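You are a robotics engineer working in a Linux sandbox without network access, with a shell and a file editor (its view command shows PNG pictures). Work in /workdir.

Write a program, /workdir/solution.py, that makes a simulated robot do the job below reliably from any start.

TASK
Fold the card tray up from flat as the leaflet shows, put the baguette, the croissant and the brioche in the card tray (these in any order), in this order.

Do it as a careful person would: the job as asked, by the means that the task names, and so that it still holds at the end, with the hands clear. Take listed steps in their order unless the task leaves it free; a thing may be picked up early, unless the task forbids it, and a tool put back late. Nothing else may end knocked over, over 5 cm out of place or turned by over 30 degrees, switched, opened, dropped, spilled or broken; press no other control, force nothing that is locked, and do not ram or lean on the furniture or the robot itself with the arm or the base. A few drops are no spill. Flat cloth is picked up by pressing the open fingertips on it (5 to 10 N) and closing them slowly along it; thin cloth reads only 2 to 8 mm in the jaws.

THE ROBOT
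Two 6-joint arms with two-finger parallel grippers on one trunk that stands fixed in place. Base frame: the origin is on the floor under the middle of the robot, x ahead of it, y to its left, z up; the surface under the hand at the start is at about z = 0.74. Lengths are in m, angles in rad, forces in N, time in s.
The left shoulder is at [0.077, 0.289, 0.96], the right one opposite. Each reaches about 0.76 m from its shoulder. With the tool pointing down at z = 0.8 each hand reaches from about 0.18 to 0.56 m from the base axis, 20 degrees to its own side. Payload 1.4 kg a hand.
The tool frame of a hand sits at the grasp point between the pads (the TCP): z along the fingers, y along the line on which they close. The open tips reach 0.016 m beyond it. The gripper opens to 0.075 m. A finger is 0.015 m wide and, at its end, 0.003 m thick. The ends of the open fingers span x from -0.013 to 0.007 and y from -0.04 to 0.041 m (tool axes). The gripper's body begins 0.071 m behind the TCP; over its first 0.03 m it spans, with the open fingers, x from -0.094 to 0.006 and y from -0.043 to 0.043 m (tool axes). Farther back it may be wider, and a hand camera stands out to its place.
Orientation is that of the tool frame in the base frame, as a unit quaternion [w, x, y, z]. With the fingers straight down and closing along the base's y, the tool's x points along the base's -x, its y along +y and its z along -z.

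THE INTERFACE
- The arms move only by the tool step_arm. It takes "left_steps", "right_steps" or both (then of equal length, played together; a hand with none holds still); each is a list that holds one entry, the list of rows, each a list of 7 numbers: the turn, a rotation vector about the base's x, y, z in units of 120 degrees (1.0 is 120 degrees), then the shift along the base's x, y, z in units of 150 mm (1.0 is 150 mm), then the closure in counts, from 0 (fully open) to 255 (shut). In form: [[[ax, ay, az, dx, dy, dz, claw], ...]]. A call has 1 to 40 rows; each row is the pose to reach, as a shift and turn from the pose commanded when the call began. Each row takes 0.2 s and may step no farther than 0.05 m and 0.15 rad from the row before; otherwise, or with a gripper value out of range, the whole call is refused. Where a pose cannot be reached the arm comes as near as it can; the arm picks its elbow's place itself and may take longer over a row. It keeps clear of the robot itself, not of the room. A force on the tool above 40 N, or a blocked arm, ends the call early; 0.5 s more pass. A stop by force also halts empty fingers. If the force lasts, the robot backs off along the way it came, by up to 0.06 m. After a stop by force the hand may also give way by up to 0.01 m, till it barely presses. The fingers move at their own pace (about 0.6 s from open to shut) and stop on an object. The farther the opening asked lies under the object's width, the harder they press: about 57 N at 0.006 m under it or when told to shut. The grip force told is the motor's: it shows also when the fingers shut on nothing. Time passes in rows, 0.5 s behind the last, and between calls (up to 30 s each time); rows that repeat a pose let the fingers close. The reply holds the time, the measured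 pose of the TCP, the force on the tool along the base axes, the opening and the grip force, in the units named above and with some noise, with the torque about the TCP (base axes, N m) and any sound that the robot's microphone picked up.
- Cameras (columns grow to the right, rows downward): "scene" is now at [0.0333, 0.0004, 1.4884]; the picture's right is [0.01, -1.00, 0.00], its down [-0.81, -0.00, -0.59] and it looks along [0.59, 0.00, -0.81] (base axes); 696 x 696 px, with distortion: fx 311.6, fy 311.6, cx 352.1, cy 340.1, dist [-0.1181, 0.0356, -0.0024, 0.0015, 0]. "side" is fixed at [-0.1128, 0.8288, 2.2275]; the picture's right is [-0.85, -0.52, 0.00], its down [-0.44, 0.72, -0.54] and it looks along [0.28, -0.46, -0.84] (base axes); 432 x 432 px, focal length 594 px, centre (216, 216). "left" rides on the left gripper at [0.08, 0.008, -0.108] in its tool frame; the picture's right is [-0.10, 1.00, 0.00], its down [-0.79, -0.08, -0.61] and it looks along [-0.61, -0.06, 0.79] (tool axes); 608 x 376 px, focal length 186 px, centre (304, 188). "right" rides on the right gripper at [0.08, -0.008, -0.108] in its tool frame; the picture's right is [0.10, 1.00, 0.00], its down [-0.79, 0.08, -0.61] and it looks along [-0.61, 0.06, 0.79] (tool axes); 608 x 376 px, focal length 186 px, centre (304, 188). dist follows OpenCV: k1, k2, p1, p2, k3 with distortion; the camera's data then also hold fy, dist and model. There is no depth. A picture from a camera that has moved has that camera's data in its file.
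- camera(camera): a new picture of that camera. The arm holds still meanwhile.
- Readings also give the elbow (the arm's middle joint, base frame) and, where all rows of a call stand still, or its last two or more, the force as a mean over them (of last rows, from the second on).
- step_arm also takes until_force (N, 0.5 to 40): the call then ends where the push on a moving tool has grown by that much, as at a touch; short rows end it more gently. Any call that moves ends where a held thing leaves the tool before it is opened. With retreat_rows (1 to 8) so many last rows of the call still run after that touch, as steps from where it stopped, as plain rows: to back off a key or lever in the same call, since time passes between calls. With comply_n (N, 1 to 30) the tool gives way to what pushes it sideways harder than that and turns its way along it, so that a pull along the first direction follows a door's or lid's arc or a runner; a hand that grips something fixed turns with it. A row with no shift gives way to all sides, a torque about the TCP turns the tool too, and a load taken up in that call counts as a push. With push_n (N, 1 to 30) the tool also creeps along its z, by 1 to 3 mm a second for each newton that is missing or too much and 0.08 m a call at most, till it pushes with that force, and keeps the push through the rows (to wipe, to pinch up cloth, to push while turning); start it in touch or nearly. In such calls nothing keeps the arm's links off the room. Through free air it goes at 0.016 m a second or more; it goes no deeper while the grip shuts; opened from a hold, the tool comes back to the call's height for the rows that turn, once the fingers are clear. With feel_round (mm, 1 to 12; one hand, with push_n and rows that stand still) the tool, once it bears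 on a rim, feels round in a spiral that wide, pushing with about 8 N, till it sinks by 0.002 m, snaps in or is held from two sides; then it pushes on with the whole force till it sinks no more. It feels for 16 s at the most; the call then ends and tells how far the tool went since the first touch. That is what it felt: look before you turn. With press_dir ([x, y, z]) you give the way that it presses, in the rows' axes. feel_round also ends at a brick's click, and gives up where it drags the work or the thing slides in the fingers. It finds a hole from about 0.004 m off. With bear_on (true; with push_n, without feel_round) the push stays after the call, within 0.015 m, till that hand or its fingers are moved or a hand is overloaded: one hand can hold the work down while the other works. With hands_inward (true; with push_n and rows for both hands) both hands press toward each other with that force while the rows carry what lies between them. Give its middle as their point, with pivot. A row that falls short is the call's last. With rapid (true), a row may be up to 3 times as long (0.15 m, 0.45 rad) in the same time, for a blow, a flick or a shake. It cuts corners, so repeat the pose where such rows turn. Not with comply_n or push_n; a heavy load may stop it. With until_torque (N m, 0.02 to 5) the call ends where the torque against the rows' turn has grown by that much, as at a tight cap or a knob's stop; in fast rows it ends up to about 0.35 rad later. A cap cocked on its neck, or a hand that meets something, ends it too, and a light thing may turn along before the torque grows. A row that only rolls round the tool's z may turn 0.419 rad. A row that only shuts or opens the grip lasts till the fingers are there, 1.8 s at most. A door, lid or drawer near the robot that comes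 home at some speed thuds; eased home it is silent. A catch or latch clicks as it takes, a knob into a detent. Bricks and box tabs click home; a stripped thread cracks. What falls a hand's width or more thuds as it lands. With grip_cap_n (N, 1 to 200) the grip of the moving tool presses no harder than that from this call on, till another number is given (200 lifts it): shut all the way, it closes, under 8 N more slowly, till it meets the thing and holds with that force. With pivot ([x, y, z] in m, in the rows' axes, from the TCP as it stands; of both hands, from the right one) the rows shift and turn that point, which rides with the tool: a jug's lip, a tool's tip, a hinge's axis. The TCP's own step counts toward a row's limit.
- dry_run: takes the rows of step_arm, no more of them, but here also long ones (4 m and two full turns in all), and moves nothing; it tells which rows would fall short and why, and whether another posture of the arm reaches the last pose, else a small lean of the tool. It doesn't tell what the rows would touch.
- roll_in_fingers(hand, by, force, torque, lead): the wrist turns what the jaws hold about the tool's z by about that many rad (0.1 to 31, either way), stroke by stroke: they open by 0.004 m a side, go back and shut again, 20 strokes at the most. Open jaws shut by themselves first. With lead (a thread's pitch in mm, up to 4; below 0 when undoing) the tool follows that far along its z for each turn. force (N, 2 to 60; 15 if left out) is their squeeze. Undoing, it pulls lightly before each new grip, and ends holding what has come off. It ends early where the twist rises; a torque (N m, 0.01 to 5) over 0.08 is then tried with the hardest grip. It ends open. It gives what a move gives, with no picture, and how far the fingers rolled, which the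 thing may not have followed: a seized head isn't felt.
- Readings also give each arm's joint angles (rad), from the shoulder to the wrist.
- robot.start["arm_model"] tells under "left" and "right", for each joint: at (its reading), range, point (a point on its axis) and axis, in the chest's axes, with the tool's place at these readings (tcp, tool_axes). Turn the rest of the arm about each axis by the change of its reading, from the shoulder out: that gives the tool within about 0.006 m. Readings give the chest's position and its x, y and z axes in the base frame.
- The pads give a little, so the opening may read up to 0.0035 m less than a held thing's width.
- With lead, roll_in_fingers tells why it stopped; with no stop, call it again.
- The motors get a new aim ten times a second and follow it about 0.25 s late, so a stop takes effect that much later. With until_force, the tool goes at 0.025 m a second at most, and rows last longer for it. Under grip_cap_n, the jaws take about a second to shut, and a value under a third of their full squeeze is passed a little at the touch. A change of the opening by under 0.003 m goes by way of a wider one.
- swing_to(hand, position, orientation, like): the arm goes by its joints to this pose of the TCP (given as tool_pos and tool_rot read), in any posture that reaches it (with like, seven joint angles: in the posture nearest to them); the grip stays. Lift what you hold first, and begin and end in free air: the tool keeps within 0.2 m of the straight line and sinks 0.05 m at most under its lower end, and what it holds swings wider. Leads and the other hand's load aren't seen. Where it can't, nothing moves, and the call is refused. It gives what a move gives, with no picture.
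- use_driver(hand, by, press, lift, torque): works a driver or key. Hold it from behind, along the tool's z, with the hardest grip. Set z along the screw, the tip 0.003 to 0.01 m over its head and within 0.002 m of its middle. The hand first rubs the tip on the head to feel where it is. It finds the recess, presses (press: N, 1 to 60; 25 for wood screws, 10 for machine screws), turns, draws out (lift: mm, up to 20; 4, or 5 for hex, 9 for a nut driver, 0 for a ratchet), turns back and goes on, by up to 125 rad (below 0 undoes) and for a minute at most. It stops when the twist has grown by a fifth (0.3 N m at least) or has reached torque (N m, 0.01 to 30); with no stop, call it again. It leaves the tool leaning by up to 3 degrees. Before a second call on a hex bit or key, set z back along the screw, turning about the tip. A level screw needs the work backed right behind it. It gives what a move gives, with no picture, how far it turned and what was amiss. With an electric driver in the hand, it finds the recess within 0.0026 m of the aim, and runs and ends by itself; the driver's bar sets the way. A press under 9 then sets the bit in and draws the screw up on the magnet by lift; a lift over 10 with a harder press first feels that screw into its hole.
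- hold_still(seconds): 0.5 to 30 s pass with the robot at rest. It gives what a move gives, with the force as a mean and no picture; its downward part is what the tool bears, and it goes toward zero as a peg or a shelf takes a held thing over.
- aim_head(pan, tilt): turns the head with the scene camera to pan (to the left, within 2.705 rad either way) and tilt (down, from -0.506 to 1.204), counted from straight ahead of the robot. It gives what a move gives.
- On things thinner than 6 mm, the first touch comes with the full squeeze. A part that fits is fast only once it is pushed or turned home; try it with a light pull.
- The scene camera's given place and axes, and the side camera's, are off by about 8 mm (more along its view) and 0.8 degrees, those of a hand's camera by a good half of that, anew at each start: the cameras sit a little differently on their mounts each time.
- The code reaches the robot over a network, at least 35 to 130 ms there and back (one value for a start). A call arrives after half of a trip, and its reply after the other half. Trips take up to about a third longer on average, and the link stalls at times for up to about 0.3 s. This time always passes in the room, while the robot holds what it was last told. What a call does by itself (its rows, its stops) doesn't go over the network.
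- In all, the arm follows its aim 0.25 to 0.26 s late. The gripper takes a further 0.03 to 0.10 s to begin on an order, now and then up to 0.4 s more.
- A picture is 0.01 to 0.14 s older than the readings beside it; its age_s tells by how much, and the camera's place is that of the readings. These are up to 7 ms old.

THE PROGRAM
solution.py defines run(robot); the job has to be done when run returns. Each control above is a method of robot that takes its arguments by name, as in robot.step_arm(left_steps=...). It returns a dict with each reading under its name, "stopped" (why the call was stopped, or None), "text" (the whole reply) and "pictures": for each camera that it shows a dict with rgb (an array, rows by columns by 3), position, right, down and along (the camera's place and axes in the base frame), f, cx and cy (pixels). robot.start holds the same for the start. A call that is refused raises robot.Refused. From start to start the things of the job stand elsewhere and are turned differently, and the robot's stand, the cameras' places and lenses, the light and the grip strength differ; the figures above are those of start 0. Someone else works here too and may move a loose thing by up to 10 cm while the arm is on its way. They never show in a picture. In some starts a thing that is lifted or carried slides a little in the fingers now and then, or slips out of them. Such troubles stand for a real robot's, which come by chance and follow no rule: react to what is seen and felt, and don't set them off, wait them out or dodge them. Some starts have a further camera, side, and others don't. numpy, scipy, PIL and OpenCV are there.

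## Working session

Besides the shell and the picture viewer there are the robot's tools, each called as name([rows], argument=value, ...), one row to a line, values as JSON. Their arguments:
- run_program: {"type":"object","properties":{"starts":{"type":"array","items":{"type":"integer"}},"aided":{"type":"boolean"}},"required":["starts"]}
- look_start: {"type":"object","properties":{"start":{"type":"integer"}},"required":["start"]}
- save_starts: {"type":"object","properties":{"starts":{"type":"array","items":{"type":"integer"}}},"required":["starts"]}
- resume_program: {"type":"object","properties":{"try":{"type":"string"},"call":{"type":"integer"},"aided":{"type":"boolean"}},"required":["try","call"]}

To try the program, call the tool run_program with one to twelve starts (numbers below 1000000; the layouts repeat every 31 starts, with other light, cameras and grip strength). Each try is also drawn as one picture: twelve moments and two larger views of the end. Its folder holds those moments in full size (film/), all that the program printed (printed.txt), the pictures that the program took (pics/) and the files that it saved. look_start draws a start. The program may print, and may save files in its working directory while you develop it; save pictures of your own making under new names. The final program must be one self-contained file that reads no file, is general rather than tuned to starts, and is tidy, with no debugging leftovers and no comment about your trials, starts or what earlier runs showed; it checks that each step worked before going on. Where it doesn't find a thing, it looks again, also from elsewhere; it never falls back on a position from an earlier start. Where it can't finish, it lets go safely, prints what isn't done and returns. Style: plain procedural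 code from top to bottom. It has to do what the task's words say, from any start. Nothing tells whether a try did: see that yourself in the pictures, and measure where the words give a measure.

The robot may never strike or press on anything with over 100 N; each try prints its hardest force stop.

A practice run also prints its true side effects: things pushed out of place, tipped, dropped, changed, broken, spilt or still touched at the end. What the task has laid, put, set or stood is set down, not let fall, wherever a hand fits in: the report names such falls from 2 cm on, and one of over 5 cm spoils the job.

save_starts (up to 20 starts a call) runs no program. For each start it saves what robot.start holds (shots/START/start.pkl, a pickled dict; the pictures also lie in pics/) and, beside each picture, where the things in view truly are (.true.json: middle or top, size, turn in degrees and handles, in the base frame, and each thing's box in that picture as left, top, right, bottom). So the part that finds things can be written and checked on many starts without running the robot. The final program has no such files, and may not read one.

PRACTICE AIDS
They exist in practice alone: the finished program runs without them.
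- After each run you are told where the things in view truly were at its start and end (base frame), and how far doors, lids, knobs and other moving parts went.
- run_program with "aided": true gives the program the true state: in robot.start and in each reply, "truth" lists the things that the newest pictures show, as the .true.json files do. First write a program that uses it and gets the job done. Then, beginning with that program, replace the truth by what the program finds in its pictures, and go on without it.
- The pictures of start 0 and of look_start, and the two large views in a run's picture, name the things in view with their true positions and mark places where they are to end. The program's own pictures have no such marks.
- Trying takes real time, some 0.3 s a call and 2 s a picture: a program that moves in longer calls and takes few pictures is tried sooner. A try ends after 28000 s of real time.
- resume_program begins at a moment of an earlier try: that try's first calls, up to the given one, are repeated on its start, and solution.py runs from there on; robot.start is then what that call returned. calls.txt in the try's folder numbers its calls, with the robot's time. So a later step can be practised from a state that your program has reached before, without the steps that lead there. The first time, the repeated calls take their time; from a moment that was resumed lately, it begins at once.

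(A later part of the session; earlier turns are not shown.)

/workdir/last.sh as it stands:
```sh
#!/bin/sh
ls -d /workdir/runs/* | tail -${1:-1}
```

```bash
cd /workdir; ls; wc -l src/*.py; cat b.sh lg.sh; cat src/m_a.py
```

```text
__pycache__
b.sh
dev
last.sh
lg.sh
mk.sh
pics
runs
shots
solution.py
src
start0
v
  334 src/a_arm.py
  151 src/b_loc.py
  167 src/b_see.py
   69 src/b_tmp.py
  433 src/c_fold.py
   43 src/dbg.py
    8 src/m_a.py
   17 src/m_r.py
   24 src/m_w.py
 1246 total
./mk.sh src/a_arm.py src/dbg.py src/b_see.py src/b_loc.py src/c_fold.py "$@"
#!/bin/sh
# lg.sh N [from-pattern] [more patterns to drop]
for r in $(/workdir/last.sh ${1:-1}); do echo "== $r"; sed -n "/${2:-.}/,\$p" $r/log.txt | grep -v "^   fit\|^  locate\|^calib\|^bias\|^shift\|^plan\|^survey${3}" | sed 's/np.float64//g; s/  */ /g' | uniq | cut -c1-140; done
def main(robot):
    begin(robot)
    for hand in SIDE: swing(hand, A([0.2, SIDE[hand] * 0.5, 0.92]), rz(SIDE[hand] * 30) @ DOWN)
    survey(); first_look()
    x = max(0.388, S.edge + 0.04)
    shift(max(0.368, S.edge + 0.04), 0.007, 0.018)
    fold_wall(-1); survey(); shift(x, 0.012, 0.018); fold_wall(1); survey()
    #fold_ears('left'); survey(); fold_ears('right'); survey(); fold_end('right'); survey(); fold_end('left'); survey()
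```

```bash
cd /workdir; cat src/a_arm.py src/dbg.py
```

```text
"""Folds the card tray from its flat blank and puts the three breads in it.

Tray frame: origin in the middle of the base, x (v) across the tray and away from the robot,
y (u) along the tray and to the left, z up. Angles are in degrees, except those of the joints.
"""
from itertools import product
from types import SimpleNamespace

import cv2
import numpy as np
from scipy.ndimage import map_coordinates
from scipy.optimize import least_squares
from scipy.spatial.transform import Rotation

A = np.array
UP = A([0, 0, 1.0])
DOWN = np.diag([-1.0, 1, -1])
SIDE = {'left': 1, 'right': -1}
OTHER = {'left': 'right', 'right': 'left'}

# The arm: link lengths, joint ranges, joint stiffness (N m/rad) and the lag that friction causes (rad).
UPPER, FORE, FORE_OFFSET, WRIST = 0.264, 0.245, 0.0603, 0.0739
TOOL = A([0.044, 0, 0.1662])
TIP = A([0.001, 0, 0.016])
LOW = A([-2.583, -1.535, 0.035, -1.535, 0.035, -2.059])
HIGH = A([3.019, 2.059, 3.054, 1.535, 3.106, 2.059])
STIFFNESS = A([80, 80, 80, 15, 12, 10.0])
LAG = A([7, 19, 16, 17, 14, 13]) * 1e-3

# Balls that cover forearm, wrist and hand: link, centre and radius in mm.
BALLS = A([[0, -5, -7, -13, 44], [0, -2, 3, -67, 47], [0, 0, 0, -120, 35], [0, 30, 0, -180, 40],
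           [0, 60, -10, -256, 66], [1, 10, -19, 21, 20], [1, -55, 2, -25, 32], [1, -71, -18, 4, 21],
           [1, 10, -7, -69, 46], [2, 3, 19, -5, 53], [3, -107, 43, -87, 4], [3, -81, -22, -103, 16],
           [3, -34, 21, -91, 14], [3, -26, -56, -86, 6], [3, 121, -15, -132, 4], [3, -29, 66, -38, 14],
           [3, -3, -60, -18, 12], [3, 56, 1, -118, 13]]) * [1, 0.001, 0.001, 0.001, 0.001]

# Kept clear round the trunk's axis, and the farthest that a pressing hand is aimed past its place.
TRUNK, STRAIN = 0.142, 0.118

# Points on the underside of the gripper's body and on its camera, in the tool frame.
HULL = A([(x, y, z) for x in np.linspace(-0.094, 0.006, 6) for y in np.linspace(-0.043, 0.043, 5)
          for z in (-0.071, -0.1, -0.13)] + [(x, y, -0.095) for x in (0.06, 0.09, 0.11) for y in (-0.025, 0.025)]
         + [(x * t, y * t, -0.071 * t) for x in (-0.08, -0.04, 0) for y in (-0.025, 0.025) for t in (0.55, 0.8)])

S = SimpleNamespace()


class Trouble(Exception):
    """A move was stopped, or a step did not work."""


# ---------------------------------------------------------------- geometry and kinematics

def turn_of(vector):
    return Rotation.from_rotvec(vector).as_matrix()


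def vector_of(R):
    return Rotation.from_matrix(R).as_rotvec()


def polar(angle):
    return A([np.cos(np.radians(angle)), np.sin(np.radians(angle))])


def bearing(x, y):
    return (np.degrees(np.arctan2(y, x)) + 60) % 360 - 60


def rx(angle):
    c, s = polar(angle)
    return A([[1, 0, 0], [0, c, -s], [0, s, c]])


def ry(angle):
    c, s = polar(angle)
    return A([[c, 0, s], [0, 1, 0], [-s, 0, c]])


def rz(angle):
    c, s = polar(angle)
    return A([[c, -s, 0], [s, c, 0], [0, 0, 1]])


def yaw_of(R):
    return np.degrees(np.arctan2(R[1, 0], R[0, 0]))


def links(hand, joints):
    """Axes and origin of the forearm, the two wrist links and the tool."""
    s, q = SIDE[hand], np.degrees(joints)
    base = rz(-s * q[0])
    fore = base @ ry(q[1] + q[2])
    wrist = fore @ ry(q[3])
    roll = wrist @ rx(-s * (q[4] - 90))
    tool = roll @ rz(-s * q[5])
    elbow = A([0.06, s * 0.3, 0.9595]) + base @ ([0.02, 0, 0] + ry(q[1]) @ [0, 0, UPPER])
    first = elbow + fore @ [-FORE_OFFSET, 0, FORE]
    second = first + wrist @ [0, 0, WRIST]
    return [(first, fore), (second, wrist), (second, roll), (second + tool @ TOOL, tool)]


def forward(hand, joints):
    return links(hand, joints)[-1]


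def inverse(hand, p, R):
    """Joint angles for a pose of the TCP, and the cosine of the elbow's bend (over 1: out of reach)."""
    s = SIDE[hand]
    w = p - R @ TOOL - [0.06, s * 0.3, 0.9595]
    heading = np.arctan2(w[1], w[0])
    local = rz(-np.degrees(heading)) @ R
    pitch = np.arctan2(local[0, 2], local[2, 2]) % (2 * np.pi)
    tilt = -np.arcsin(np.clip(local[1, 2], -1, 1))
    roll = np.radians(yaw_of(rx(-np.degrees(tilt)) @ ry(-np.degrees(pitch)) @ local))
    r, z = np.hypot(w[0], w[1]) - 0.02 - WRIST * np.sin(pitch), w[2] - WRIST * np.cos(pitch)
    lower = np.hypot(FORE, FORE_OFFSET)
    stretch = (r * r + z * z - UPPER ** 2 - lower ** 2) / (2 * UPPER * lower)
    bend = np.arccos(np.clip(stretch, -1, 1))
    shoulder = np.arctan2(r, z) - np.arctan2(lower * np.sin(bend), UPPER + lower * np.cos(bend))
    elbow = bend + np.arctan2(FORE_OFFSET, FORE)
    return A([-s * heading, shoulder, elbow, pitch - shoulder - elbow, np.pi / 2 - s * tilt, -s * roll]), stretch


def tip_jacobian(hand, joints):
    def tip(q):
        p, R = forward(hand, q)
        return p + R @ TIP
    return (A([tip(joints + step) for step in np.eye(6) * 1e-5]) - tip(joints)).T / 1e-5


def wind_up(hand, joints, push):
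    """How far the soft joints must be aimed past their place for the tip to push like this."""
    return tip_jacobian(hand, joints).T @ push / STIFFNESS if np.any(push) else np.zeros(6)


def balls(hand, joints):
    frames = A([np.c_[R * [1, SIDE[hand], 1], p] for p, R in links(hand, joints)])
    return np.einsum('kij,kj->ki', frames[BALLS[:, 0].astype(int)], np.c_[BALLS[:, 1:4], np.ones(len(BALLS))])


def shapes(hand, targets):
    """The arm's balls at these targets, as it stands and as it is aimed; None if one is out of reach."""
    found = []
    for p, R, _, push in targets:
        joints, stretch = inverse(hand, p, R)
        for q in (joints, joints + wind_up(hand, joints, push)):
            if stretch > 0.88 or (q < LOW + 0.04).any() or (q > HIGH - 0.04).any():
                return None
            found.append(balls(hand, q))
        if (np.hypot(*found[-2][:, :2].T) - BALLS[:, 4]).min() < TRUNK or brushes(hand, p, R):
            return None
    return A(found)


def gap(one, other):
    apart = np.linalg.norm(one[:, None, :, None] - other[None, :, None], axis=-1)
    return (apart - BALLS[:, 4:] - BALLS[:, 4]).min()


def plan(hand, rest, *works):
    """Picks an option (cost, key, targets) for the other hand and for each of this hand's works, arms apart."""
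    def reachable(arm, options):
        found = [(cost, key, shapes(arm, targets)) for cost, key, targets in options]
        return [option for option in found if option[2] is not None]

    def worth(option, other):
        room = gap(option[2], other[2])
        return -option[0] - 100 * max(0.018 - room, 0) if room > 0.004 else -np.inf

    works, best = [reachable(hand, work) for work in works], (-np.inf,)
    for other in reachable(OTHER[hand], rest) if all(works) else ():
        picks = [max(((worth(option, other), option[1]) for option in work), key=lambda pick: pick[0]) for work in works]
        total = sum(pick[0] for pick in picks) - other[0]
        if total > best[0]:
            best = (total, other[1], *(pick[1] for pick in picks))
    if len(best) == 1:
        raise Trouble('the two hands cannot both reach the tray')
    log('plan', round(best[0],2), best[1][0], np.round(np.degrees(vector_of(best[1][1]@DOWN))), [b if np.isscalar(b) else b[0] for b in best[2:]])
    return best[1:]


# ---------------------------------------------------------------- moving

def keep(reply):
    if 'left_tool_pos' in reply:
        S.last = reply
    S.clicks += sum(line.count('click') for line in reply.get('text', '').splitlines() if line.startswith('heard'))
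    note(reply)  #D
    return reply


def measured(hand):
    w, x, y, z = S.last[hand + '_tool_rot']
    return A(S.last[hand + '_tool_pos']), Rotation.from_quat([x, y, z, w]).as_matrix()


def opening(hand):
    return S.last[hand + '_opening']


def claw_for(width):
    return int(np.clip(round(255 * (1 - width / 0.075)), 0, 255))


def settle(hand, p, R):
    """Notes that the hand is aimed at this pose and pushes on nothing."""
    S.aim[hand] = S.goal[hand] = (A(p, float), R)
    S.push[hand], S.wound[hand] = np.zeros(3), np.zeros(6)


def check(reply):
    if reply['stopped'] or 'out of reach' in reply['text']:
        for hand in SIDE:
            settle(hand, *measured(hand))
        raise Trouble(reply['stopped'] or 'a pose is out of reach')


def swing(hand, p, R):
    x, y, z, w = Rotation.from_matrix(R).as_quat().tolist()
    like = np.insert(inverse(hand, A(p), R)[0], 2, 0).tolist()
    reply = keep(S.robot.swing_to(hand=hand, position=A(p, float).tolist(), orientation=[w, x, y, z], like=like))
    settle(hand, p, R)
    check(reply)


def target(p, R, claw=None, push=(0, 0, 0)):
    return A(p, float), R, claw, A(push, float)


def between(a, b, count):
    turn = vector_of(b[1] @ a[1].T)
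    return [(a[0] + (b[0] - a[0]) * t, turn_of(turn * t) @ a[1], b[2], a[3] + (b[3] - a[3]) * t)
            for t in np.arange(1, count + 1) / count]


def subdivide(starts, paths, step, twist, ramp, least):
    """Rows through the targets of each hand, in step with one another."""
    rows = {hand: [starts[hand]] for hand in paths}
    for targets in zip(*paths.values()):
        legs = {hand: (rows[hand][-1], (p, R, rows[hand][-1][2] if claw is None else claw, push))
                for hand, (p, R, claw, push) in zip(paths, targets)}
        count = max(max(np.linalg.norm(b[0] - a[0]) / step, np.linalg.norm(vector_of(b[1] @ a[1].T)) / twist,
                        np.linalg.norm(b[3] - a[3]) / ramp, least) for a, b in legs.values())
        for hand, (a, b) in legs.items():
            rows[hand] += between(a, b, int(np.ceil(count - 1e-6)))
    return {hand: rows[hand][1:] for hand in paths}


def lead(hand, rows, gain):
    """Aims that make the soft, rubbing joints follow the rows and push as the rows ask."""
    now = inverse(hand, *measured(hand))[0]
    aim = inverse(hand, *S.aim[hand])[0] - S.wound[hand]
    lag, aims = LAG * gain, []
    for p, R, claw, push in rows:
        wanted = inverse(hand, p, R)[0]
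        moving = abs(wanted - now) > 3e-4
        aim = np.where(moving, wanted + lag * np.sign(wanted - now), np.clip(aim, wanted - lag, wanted + lag))
        now = np.where(moving, wanted, now)
        S.wound[hand] = wind_up(hand, wanted, push)
        aims.append(target(*forward(hand, aim + S.wound[hand]), claw))
    return aims


def play(paths, step=0.02, twist=0.08, ramp=3.0, least=1, gain=0.9, **options):
    """Moves hands through their targets (TCP, axes, claw, push). A hand left out keeps its push."""
    rows = subdivide({h: (*S.goal[h], S.claw[h], S.push[h]) for h in paths}, paths, step, twist, ramp, least)
    aims = subdivide({h: target(*S.aim[h], S.claw[h]) for h in paths},
                     {h: lead(h, rows[h], gain) for h in paths}, 0.048, 0.145, 1, 1)
    for hand in paths:
        S.goal[hand], S.push[hand] = rows[hand][-1][:2], rows[hand][-1][3]
    for first in range(0, len(aims[hand]), 40):
        steps = {}
        for hand in paths:
            part, (p0, R0) = aims[hand][first:first + 40], S.aim[hand]
            steps[hand + '_steps'] = [[[*(vector_of(R @ R0.T) / np.radians(120)).tolist(),
                                        *((p - p0) / 0.15).tolist(), claw] for p, R, claw, _ in part]]
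            S.aim[hand], S.claw[hand] = part[-1][:2], part[-1][2]
        reply = keep(S.robot.step_arm(**steps, **options))
        if 'left the tool' in (reply['stopped'] or ''):
            for hand in paths:
                settle(hand, *measured(hand))
            break
        check(reply)
    return reply


def go(hand, targets, **how):
    return play({hand: targets}, **how)


def travel(hand, targets):
    return go(hand, targets, step=0.04, twist=0.13)


def picture(camera):
    return keep(S.robot.camera(camera=camera))['pictures'][camera]


def give(R, push):
    """How far the fingertip stays behind its reading when it pushes."""
    return 0.0003 * push - 0.0002 * R[:, 2] * (R[:, 2] @ push)


def on_tray(hand, place, R, claw=None, push=(0, 0, 0), point=TIP):
    """Target that brings a point of the tool to a place; place, axes and push are in the tray frame."""
    origin, T = S.frame[hand]
    push, axes = A(push, float), S.tilt[hand] @ T @ R
    return target(origin + T @ (place + give(R, push) - R @ (point - TIP)) - axes @ TIP, axes, claw, T @ push)


def axes_on_tray(hand):
    return S.frame[hand][1].T @ S.tilt[hand].T @ measured(hand)[1]


def tip_on_tray(hand, point=TIP):
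    (origin, T), (p, R) = S.frame[hand], measured(hand)
    return T.T @ (p + R @ TIP - give(R, S.push[hand]) - origin) + axes_on_tray(hand) @ (point - TIP)


def felt(hand):
    """The tip's push in the tray frame, from how far the joints stay behind their aim."""
    joints = inverse(hand, *measured(hand))[0]
    behind = inverse(hand, *S.aim[hand])[0] - joints
    behind -= np.clip(behind, -LAG / 2, LAG / 2)
    weighted = tip_jacobian(hand, joints).T / (STIFFNESS * LAG)[:, None]
    return S.frame[hand][1].T @ np.linalg.lstsq(weighted, behind / LAG, rcond=None)[0]


def pointing(hand, lean=0, pitch=0, yaw=0):
    """Fingers down and closing along the tray (yaw 90: across it), leaning to the hand's side and to the robot."""
    return ry(-pitch) @ rx(-SIDE[hand] * lean) @ rz(-SIDE[hand] * yaw) @ DOWN


import pickle
np.set_printoptions(precision=4,suppress=True,linewidth=200)
TRUTH={}; DUMP=[]
LOG=[]
def log(*a):
    if not str(a[0]).startswith('   crease'): LOG.append(' '.join(map(str,a)))
CALLS=[0]
def note(r):
    CALLS[0]+=1
    for t in r.get('truth',[]): TRUTH[t['name']]=t
    std=('t:','left_','right_','chest','head pan','stops so far','left joints allow','right joints allow')
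    x=[l[:160] for l in r.get('text','').split('\n') if l and not l.startswith(std)]
    if x and 'left_tool_pos' in r and not r.get('pictures'): log('  NOTE',*x)
def now(n): return TRUTH.get('card tray '+n,{}).get('now',np.nan)
SH={'front wall':'F','back wall':'B','right front ear':'RFe','right back ear':'RBe','left front ear':'LFe','left back ear':'LBe','right outer wall':'Ro','right wall top':'Rt','right inner wall':'Ri','left outer wall':'Lo','left wall top':'Lt','left inner wall':'Li'}
def ang(tag=''):
    T=TRUTH; t=T.get('card tray')
    if t: log('    #%d'%(CALLS[0]-1),tag,'tray',t['centre'],t['yaw'],'tilt',t['tilt'],' '.join(f"{v}={T['card tray '+k]['now']:.0f}" for k,v in SH.items() if 'card tray '+k in T and abs(T['card tray '+k]['now'])>0.5))
def angs():
    T=TRUTH; t=T.get('card tray')
    return t and ' '.join(f"{v}={T['card tray '+k]['now']:.0f}" for k,v in SH.items() if 'card tray '+k in T and abs(T['card tray '+k]['now']-S.__dict__.setdefault('said',{}).get(k,0))>1.2 and not S.said.update({k:T['card tray '+k]['now']}))
def true_angles(T):
    g=lambda n:T.get('card tray '+n,{}).get('now',0); r={}
    for a,an in((1,'back'),(-1,'front')):
        r['wall',a]=g(an+' wall')
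        for b,bn in((1,'left'),(-1,'right')):
            r['ear',a,b]=g(f'{bn} {an} ear'); r['outer',b]=g(bn+' outer wall'); r['top',b]=g(bn+' wall top'); r['inner',b]=g(bn+' inner wall')
    return r
def trayframe():
    t=TRUTH['card tray']; return A(t['centre']),rz((t['yaw']+180)%180-90)
def where(h,at=TIP): return np.round(tip_on_tray(h,at)*1000,1)
def dump(tag,h,c):
    DUMP.append(dict(tag=tag,hand=h,pic=c,meas={a:measured(a) for a in SIDE},eye=dict(S.eye),frame=dict(getattr(S,'frame',{})),truth=dict(TRUTH),angles=dict(S.angle)))
def flush(): pickle.dump(DUMP,open('dump.pkl','wb')); open('log.txt','w').write('\n'.join(LOG)+'\n')

def resume(robot):
    begin(robot)
    for h in SIDE: swing(h, measured(h)[0]+0.01*UP, measured(h)[1])
    dump('scene',None,picture('scene'))
    S.edge=0.2; S.board=(A([2,2.]),0)
    S.angle=true_angles(TRUTH); S.tray=trayframe(); S.frame={h:S.tray for h in SIDE}
    S.standing={('wall',a) for a in (1,-1) if S.angle['wall',a]>30}|{('ears',b) for b in (1,-1) if S.angle['ear',1,b]>30}
    ang('resumed')
```

```bash
cd /workdir; cat src/b_see.py src/b_loc.py
```

```text
# ---------------------------------------------------------------- the tray's shape

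# Creases: long walls at v = WALL, ears at u = EAR, end walls at u = END, their tops and inner walls beyond.
WALL, EAR, END, TOP, INNER = 0.0885, 0.1084, 0.1108, 0.1548, 0.1597
HEIGHT, FLAP = 0.0442, 0.0918


def outline(corners, a=1, b=1):
    """Points 4 mm apart round a panel of the flat blank."""
    corners = A(corners) * [a, b]
    sides = [np.linspace(p, q, int(np.linalg.norm(q - p) / 0.004) + 1, endpoint=False)
             for p, q in zip(corners, np.roll(corners, -1, 0))]
    return np.insert(np.vstack(sides), 2, 0.001, axis=1)


def oblong(v0, v1, u0, u1):
    return [(v0, u0), (v1, u0), (v1, u1), (v0, u1)]


def make_panels():
    """Each panel's outline and its creases (name, axis, side, place), from the outermost to the base."""
    ear = [(0.091, EAR), (0.1311, EAR), (0.1271, 0.168), (0.114, 0.1933), (0.095, 0.1933), (0.091, 0.189)]
    panels = {'base': (outline(oblong(-WALL, WALL, -END, END)), [])}
    for a, b in product((1, -1), repeat=2):
        wall, outer, top = (('wall', a), 0, a, WALL), (('outer', b), 1, b, END), (('top', b), 1, b, TOP)
        panels['slot', a, b] = outline(oblong(0.029, 0.066, 0.1043, 0.1083), a, b), []
        panels['wall', a] = outline(oblong(WALL, WALL + HEIGHT, -EAR, EAR), a), [wall]
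        panels['ear', a, b] = outline(ear, a, b), [(('ear', a, b), 1, b, EAR), wall]
        panels['outer', b] = outline(oblong(-0.0895, 0.0895, END, TOP), 1, b), [outer]
        panels['top', b] = outline(oblong(-0.0875, 0.0875, TOP, INNER), 1, b), [top, outer]
        panels['inner', b] = (outline([(-0.087, INNER), (0.087, INNER), (0.0839, 0.2026), (-0.0839, 0.2026)], 1, b),
                              [(('inner', b), 1, b, INNER), top, outer])
    return dict(sorted(panels.items(), key=lambda item: len(item[1][1])))


PANELS = make_panels()


def folded(name, angles):
    points, creases = PANELS[name][0].copy(), PANELS[name][1]
    for crease, axis, side, place in creases:
        (c, s), out, z = polar(angles.get(crease, 0)), side * points[:, axis] - place, points[:, 2]
        points[:, axis], points[:, 2] = side * (place + c * out - s * z), s * out + c * z
    return points


# ---------------------------------------------------------------- seeing

def camera_pose(c):
    U, _, V = np.linalg.svd(A([c['right'], c['down'], c['along']], float))
    return U @ V, A(c['position'], float)


def project(c, points, pose=None):
    R, t = pose or camera_pose(c)
    X = (A(points) - t) @ R.T
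    depth = np.maximum(X[..., 2], 1e-3)
    x, y = np.clip(X[..., 0] / depth, -3, 3), np.clip(X[..., 1] / depth, -3, 3)
    if 'dist' in c:
        k1, k2, p1, p2, k3 = c['dist']
        r2 = x * x + y * y
        g = 1 + r2 * (k1 + r2 * (k2 + r2 * k3))
        x, y = x * g + 2 * p1 * x * y + p2 * (r2 + 2 * x * x), y * g + p1 * (r2 + 2 * y * y) + 2 * p2 * x * y
    return np.stack([c['cx'] + c['f'] * x, c['cy'] + c.get('fy', c['f']) * y], -1)


def sample(image, at, outside=0):
    return map_coordinates(image, [at[..., 1], at[..., 0]], order=1, cval=outside)


def silhouette(c, pose, angles, border=0):
    """Where the tray should look white. Its outside does not: it takes on the colour of the table."""
    mask, faces = np.zeros(A(c['rgb'].shape[:2]) + 2 * border, np.uint8), []
    for name in PANELS:
        points = folded(name, angles)
        middle = points.mean(0)
        normal = np.cross(points[0] - middle, points[len(points) // 4] - middle)
        steep = abs(normal[2]) < 0.7 * np.linalg.norm(normal)
        outside = steep and (normal[:2] @ middle[:2]) * (normal @ (pose[1] - middle)) > 0
        faces.append((steep / np.linalg.norm(pose[1] - middle), points, int(name[0] != 'slot' and not outside)))
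    for _, points, white in sorted(faces, key=lambda face: face[0]):
        cv2.fillPoly(mask, [np.int32((project(c, points, pose) + border) * 16)], white, shift=4)
    return mask.astype(np.float32)


def white_of(rgb, mask):
    inside = rgb[mask > 0].astype(np.float32)
    if len(inside) < 200:
        raise Trouble('the tray is not in view')
    return np.median(inside[inside[:, 2] >= np.percentile(inside[:, 2], 70)], 0)


def warmth(tint):
    return (tint[..., 0] - tint[..., 2]) / (tint[..., 0] + tint[..., 2] + 0.05)


def materials(rgb, white):
    """How much each pixel looks like card and like wood, and a level that steps from the one to the other."""
    tint = rgb / white
    wood = np.clip((warmth(tint) - 0.07) / 0.08, 0, 1)
    return (1 - wood) * np.clip((tint[..., 2] - 0.3) / 0.15, 0, 1), wood, tint[..., 2] - 0.45 * tint[..., 0]


def slide(c, pose, angles, evidence, reach):
    """The camera's pose, turned so that the tray's silhouette covers the most card and the least wood."""
    mask = cv2.resize(silhouette(c, pose, angles, reach), None, fx=0.5, fy=0.5, interpolation=cv2.INTER_AREA)
    score = cv2.matchTemplate(mask, cv2.resize(evidence, None, fx=0.5, fy=0.5), cv2.TM_CCORR)
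    shift = 2 * A(cv2.minMaxLoc(score)[3]) - reach
    return turn_of(A([shift[1], -shift[0], 0]) / c['f'] * 0.8) @ pose[0], pose[1]


def edges(c, pose, angles, wood, level, reach):
    """For the outline points on the silhouette: which they are, where the edge is seen, and its normal."""
    mask = silhouette(c, pose, angles)
    shape = [folded(name, angles) for name in PANELS]
    points, ahead = np.vstack(shape), np.vstack([np.roll(part, -1, 0) for part in shape])
    at, way = project(c, points, pose), project(c, ahead, pose) - project(c, points, pose)
    way /= np.linalg.norm(way, axis=1, keepdims=True) + 1e-9
    normal = way[:, ::-1] * [1, -1]
    side = np.round(sample(mask, at - 2 * normal, np.nan) - sample(mask, at + 2 * normal, np.nan))
    index = np.nonzero((abs(side) == 1) & ((points - pose[1]) @ pose[0][2] > 0.03))[0]
    at, way, normal = at[index], way[index], normal[index] * side[index, None]
    steps = np.arange(-reach - 1.5, reach + 1.6, 0.5)
    line = at[:, None] + steps[:, None] * normal[:, None]
    profile = sum(sample(level, line + k * way[:, None], np.nan) for k in (-1, 0, 1)) / 3
    drop = np.nan_to_num(profile[:, :-4] - profile[:, 4:]) * (sample(wood, line + normal[:, None])[:, 4:] > 0.4)
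    rows, best = np.arange(len(index)), np.clip(drop.argmax(1), 1, drop.shape[1] - 2)
    a, b, d = (drop[rows, best + k] for k in (-1, 0, 1))
    offset = steps[best + 2] + 0.25 * np.clip((a - d) / np.minimum(a - 2 * b + d, -1e-6), -2, 2)
    good = b > 0.08
    return index[good], (at + offset[:, None] * normal)[good], normal[good]


def fit_tray(c, pose, pivot, spread, reach):
    """The camera's pose in the tray frame and the creases' angles, or None.

    The camera may turn about the pivot and shift by about spread.
    """
    card, wood, level = materials(c['rgb'], white_of(c['rgb'], silhouette(c, pose, S.angle)))
    loose = [name for name, angle in S.angle.items() if name[0] in ('wall', 'ear') and 0 < abs(angle) != 90]

    def guess(x):
        Q = turn_of(x[:3])
        return (pose[0] @ Q.T, pivot + Q @ (pose[1] - pivot) + x[3:6]), {
            **S.angle, **{name: S.angle[name] + change for name, change in zip(loose, x[6:])}}

    def misses(x):
        view, bent = guess(x)
        points = np.vstack([folded(name, bent) for name in PANELS])[index]
        return np.sum((project(c, points, view) - seen) * normal, 1)

    def cost(x):
        miss = misses(x) / softness
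        return np.r_[np.sign(miss) * np.sqrt(np.log1p(miss ** 2)), x / scale]

    scale = np.r_[spread, [5] * len(loose)]
    x, view = np.zeros(len(scale)), slide(c, pose, S.angle, np.float32(0.4 * card - wood), reach)
    for width, softness in ((10, 5), (10, 1.7), (7, 1.2), (4, 0.7), (2.5, 0.5)):
        index, seen, normal = edges(c, view, guess(x)[1], wood, level, width)
        x = least_squares(cost, x, x_scale=scale, max_nfev=12).x
        view = guess(x)[0]
    mask = cv2.erode(silhouette(c, *guess(x)), np.ones((5, 5)))
    log('   fit',(abs(misses(x)) < 1).sum(),len(index),round(float((mask * wood).sum() / (mask * card).sum()),3),np.degrees(x[:3]).round(1),(x[3:6]*1000).round(1),x[6:].round())  #D
    S.dbg=guess(x),seen  #D
    if (abs(misses(x)) < 1).sum() < (120 if 'dist' in c else 40) or (mask * wood).sum() > 0.06 * (mask * card).sum():
        return None
    return guess(x)


def apex(rgb, guess):
    """The pixel at the end of a dark finger that points up in the picture."""
    x, y = int(guess[0]) - 25, int(guess[1]) - 25
    patch = cv2.resize(rgb[y:y + 55, x:x + 50].max(2).astype(np.float32), None, fx=6, fy=6, interpolation=cv2.INTER_CUBIC)
    dark = patch < (np.percentile(patch[-40:], 10) + np.percentile(patch[:90], 50)) / 2
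    labels = cv2.connectedComponents(dark.astype(np.uint8))[1]
    rows, columns = np.nonzero(labels == np.bincount(labels[-3], dark[-3]).argmax())
    return A([x, y]) + (A([columns[rows < rows.min() + 9].mean(), rows.min()]) + 0.5) / 6 - 0.5


def calibrate(hand):
    """Finds where the camera sits on the hand from the open fingertips in its pictures."""
    (p, R), shots = S.goal[hand], []
    for offset in (0.014, -0.014, 0):
        go(hand, [target(p + [0, offset, 0], R, 0)], least=3)
        shots.append(picture(hand))
    c, brightest = shots[-1], np.max([shot['rgb'] for shot in shots], 0)
    (p, R), (axes, place) = measured(hand), camera_pose(c)
    axes, place = axes @ R, R.T @ (place - p)
    tips = A([[0.006, side * (opening(hand) / 2 + 0.002), 0.016] for side in (-1, 1)])
    seen = A([apex(brightest, guess) for guess in project(c, tips, (axes, place))])
    shift = least_squares(lambda x: (project(c, tips, (axes, place + x)) - seen).ravel(), np.zeros(3), x_scale=0.001).x
    log('calib', hand, shift)
    S.eye[hand] = axes, place + shift * (np.linalg.norm(shift) < 0.012)
    return c


def eye_pose(hand):
    """The hand camera's pose in the tray frame."""
    (axes, place), R = S.eye[hand], axes_on_tray(hand)
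    return axes @ R.T, tip_on_tray(hand) + R @ (place - TIP)


def covered(hand, places):
    """The share of these places of the tray frame at which the hand's camera sees card."""
    c, pose = picture(hand), eye_pose(hand)
    dump('covered', hand, c)
    card = materials(c['rgb'], white_of(c['rgb'], silhouette(c, pose, S.angle)))[0]
    log('  covered', sample(card, project(c, places, pose)).round(1))
    return sample(card, project(c, places, pose)).mean()


def locate(hand):
    """Finds, with the hand's camera, where the tray lies by this hand's readings and how they tilt the tool."""
    c, spread = (picture(hand), [0.005] * 6) if hand in S.eye else (calibrate(hand), [0.04] * 3 + [0.01] * 3)
    dump('locate', hand, c)  #D
    fit = fit_tray(c, eye_pose(hand), tip_on_tray(hand), spread, 40)
    if fit is None:
        raise Trouble('the tray is not where it was')
    view = fit[0]
    (p, R), (axes, place), T = measured(hand), S.eye[hand], S.frame[hand][1]
    true = view[0].T @ axes
    S.tilt[hand] = R @ (T @ true).T
    S.frame[hand] = p + R @ TIP - T @ (view[1] + true @ (TIP - place)), T
    log('  locate', hand, S.frame[hand][0], np.degrees(vector_of(S.tilt[hand])).round(1))  #D


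# ---------------------------------------------------------------- the table from the head camera

TABLE, CELL, CORNER, CELLS = 0.74, 0.0025, A([1.0, 0.8]), (360, 600)
BOARD = A(oblong(-0.12, 0.12, -0.105, 0.105))


def spot(cell):
    return CORNER - A(cell) * CELL


def top_view(c, z):
    """The picture laid on the level z: rows run toward the robot, columns to its right."""
    places = spot(np.moveaxis(np.indices(CELLS), 0, -1))
    pixels = project(c, np.insert(places, 2, z, axis=2)).astype(np.float32)
    return cv2.remap(c['rgb'], pixels[..., 0], pixels[..., 1], cv2.INTER_LINEAR).astype(np.float32)


def turned(polygon, yaw):
    return polygon @ rz(yaw)[:2, :2].T


def disk(radius):
    return cv2.getStructuringElement(cv2.MORPH_ELLIPSE, (2 * radius + 1, 2 * radius + 1))


def footprint(angles):
    """The tray's outline from above when it is folded by these angles."""
    return cv2.convexHull(np.float32(np.vstack([folded(name, angles)[:, :2] for name in PANELS])))[:, 0]


def search(value, polygon, yaws, rim):
    """Score, place and turn at which the value just inside the polygon most exceeds that just outside."""
    half, best = int(np.linalg.norm(polygon, axis=1).max() / CELL) + rim + 2, (-np.inf,)
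    for yaw in yaws:
        inside = np.zeros((2 * half + 1, 2 * half + 1), np.uint8)
        cv2.fillPoly(inside, [np.int32((half - turned(polygon, yaw)[:, ::-1] / CELL) * 16)], 1, shift=4)
        inner, outer = inside - cv2.erode(inside, disk(rim)), cv2.dilate(inside, disk(rim)) - inside
        score = cv2.filter2D(value, -1, inner / inner.sum() - outer / outer.sum(), borderType=cv2.BORDER_REPLICATE)
        if score.max() > best[0]:
            best = float(score.max()), spot(np.unravel_index(score.argmax(), CELLS)), yaw
    return best


def find_shape(value, polygon):
    yaw = search(value, polygon, range(-90, 90, 6), 5)[2]
    return search(value, polygon, range(yaw - 5, yaw + 6), 3)


def park(hand):
    p, R = S.goal[hand]
    place = A([0.2, SIDE[hand] * 0.5, 0.92])
    if np.linalg.norm(p - place) > 0.01:
        travel(hand, [target([*p[:2], max(p[2], 0.88)], R), target(place, rz(SIDE[hand] * 30) @ DOWN)])


def survey():
    """Finds the tray, the table's front edge and the bread board, with both hands out of the way."""
    for hand in SIDE:
        park(hand)
    for pan, tilt in ((0, 0), (0.25, 0.1), (-0.25, -0.1), (0, 0.2)):
        if pan or tilt or S.head_turned:
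            keep(S.robot.aim_head(pan=pan, tilt=0.94 + tilt))
            S.head_turned = bool(pan or tilt)
        c = picture('scene')
        dump('scene', None, c)
        c['position'] = A(c['position']) + S.bias
        top, (axes, place) = top_view(c, TABLE), camera_pose(c)
        pale = np.clip(np.log((top[..., 2] + 8) / (np.median(top[100:280, 150:450, 2]) + 8)), 0, 0.7)
        _, origin, yaw = find_shape(pale, footprint(S.angle))
        origin, T = np.r_[origin, TABLE], rz(yaw)
        fit = fit_tray(c, (axes @ T, T.T @ (place - origin)), np.zeros(3), [0.002, 0.002, 0.1, 0.03, 0.03, 0.008], 16)
        if fit is not None:
            break
    else:
        raise Trouble('the tray is not to be seen')
    view, bent = fit
    log('walls', round(bent['wall', -1]), round(bent['wall', 1]))  #D
    T = axes.T @ view[0]
    origin = place - T @ view[1]
    c['position'] += UP * (TABLE + 0.001 - origin[2])
    S.tray = np.r_[origin[:2], TABLE + 0.001], rz(yaw_of(T))
    S.frame = {hand: S.tray for hand in SIDE}
    S.white = white_of(c['rgb'], silhouette(c, view, S.angle))
    wood = np.clip(warmth(top_view(c, TABLE) / S.white), 0, 0.3)[:, 170:470]
    S.edge = spot([np.sort(wood[220:-4] - wood[224:], 1)[:, 120:280].mean(1).argmax() + 221.5, 0])[0]
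    top = top_view(c, TABLE + 0.012)
    red = np.log(top[..., 0] + 5)
    dark = np.clip(np.median(red[warmth(top / S.white) > 0.3]) - red, 0.1, 0.6)
    S.board = find_shape(np.float32(dark * (1 + (warmth(top / S.white) > 0.03))), BOARD)[1:]
    log('survey', S.tray[0], round(yaw_of(T), 1), 'edge', round(S.edge, 3), 'board', S.board); ang()
    return c
```

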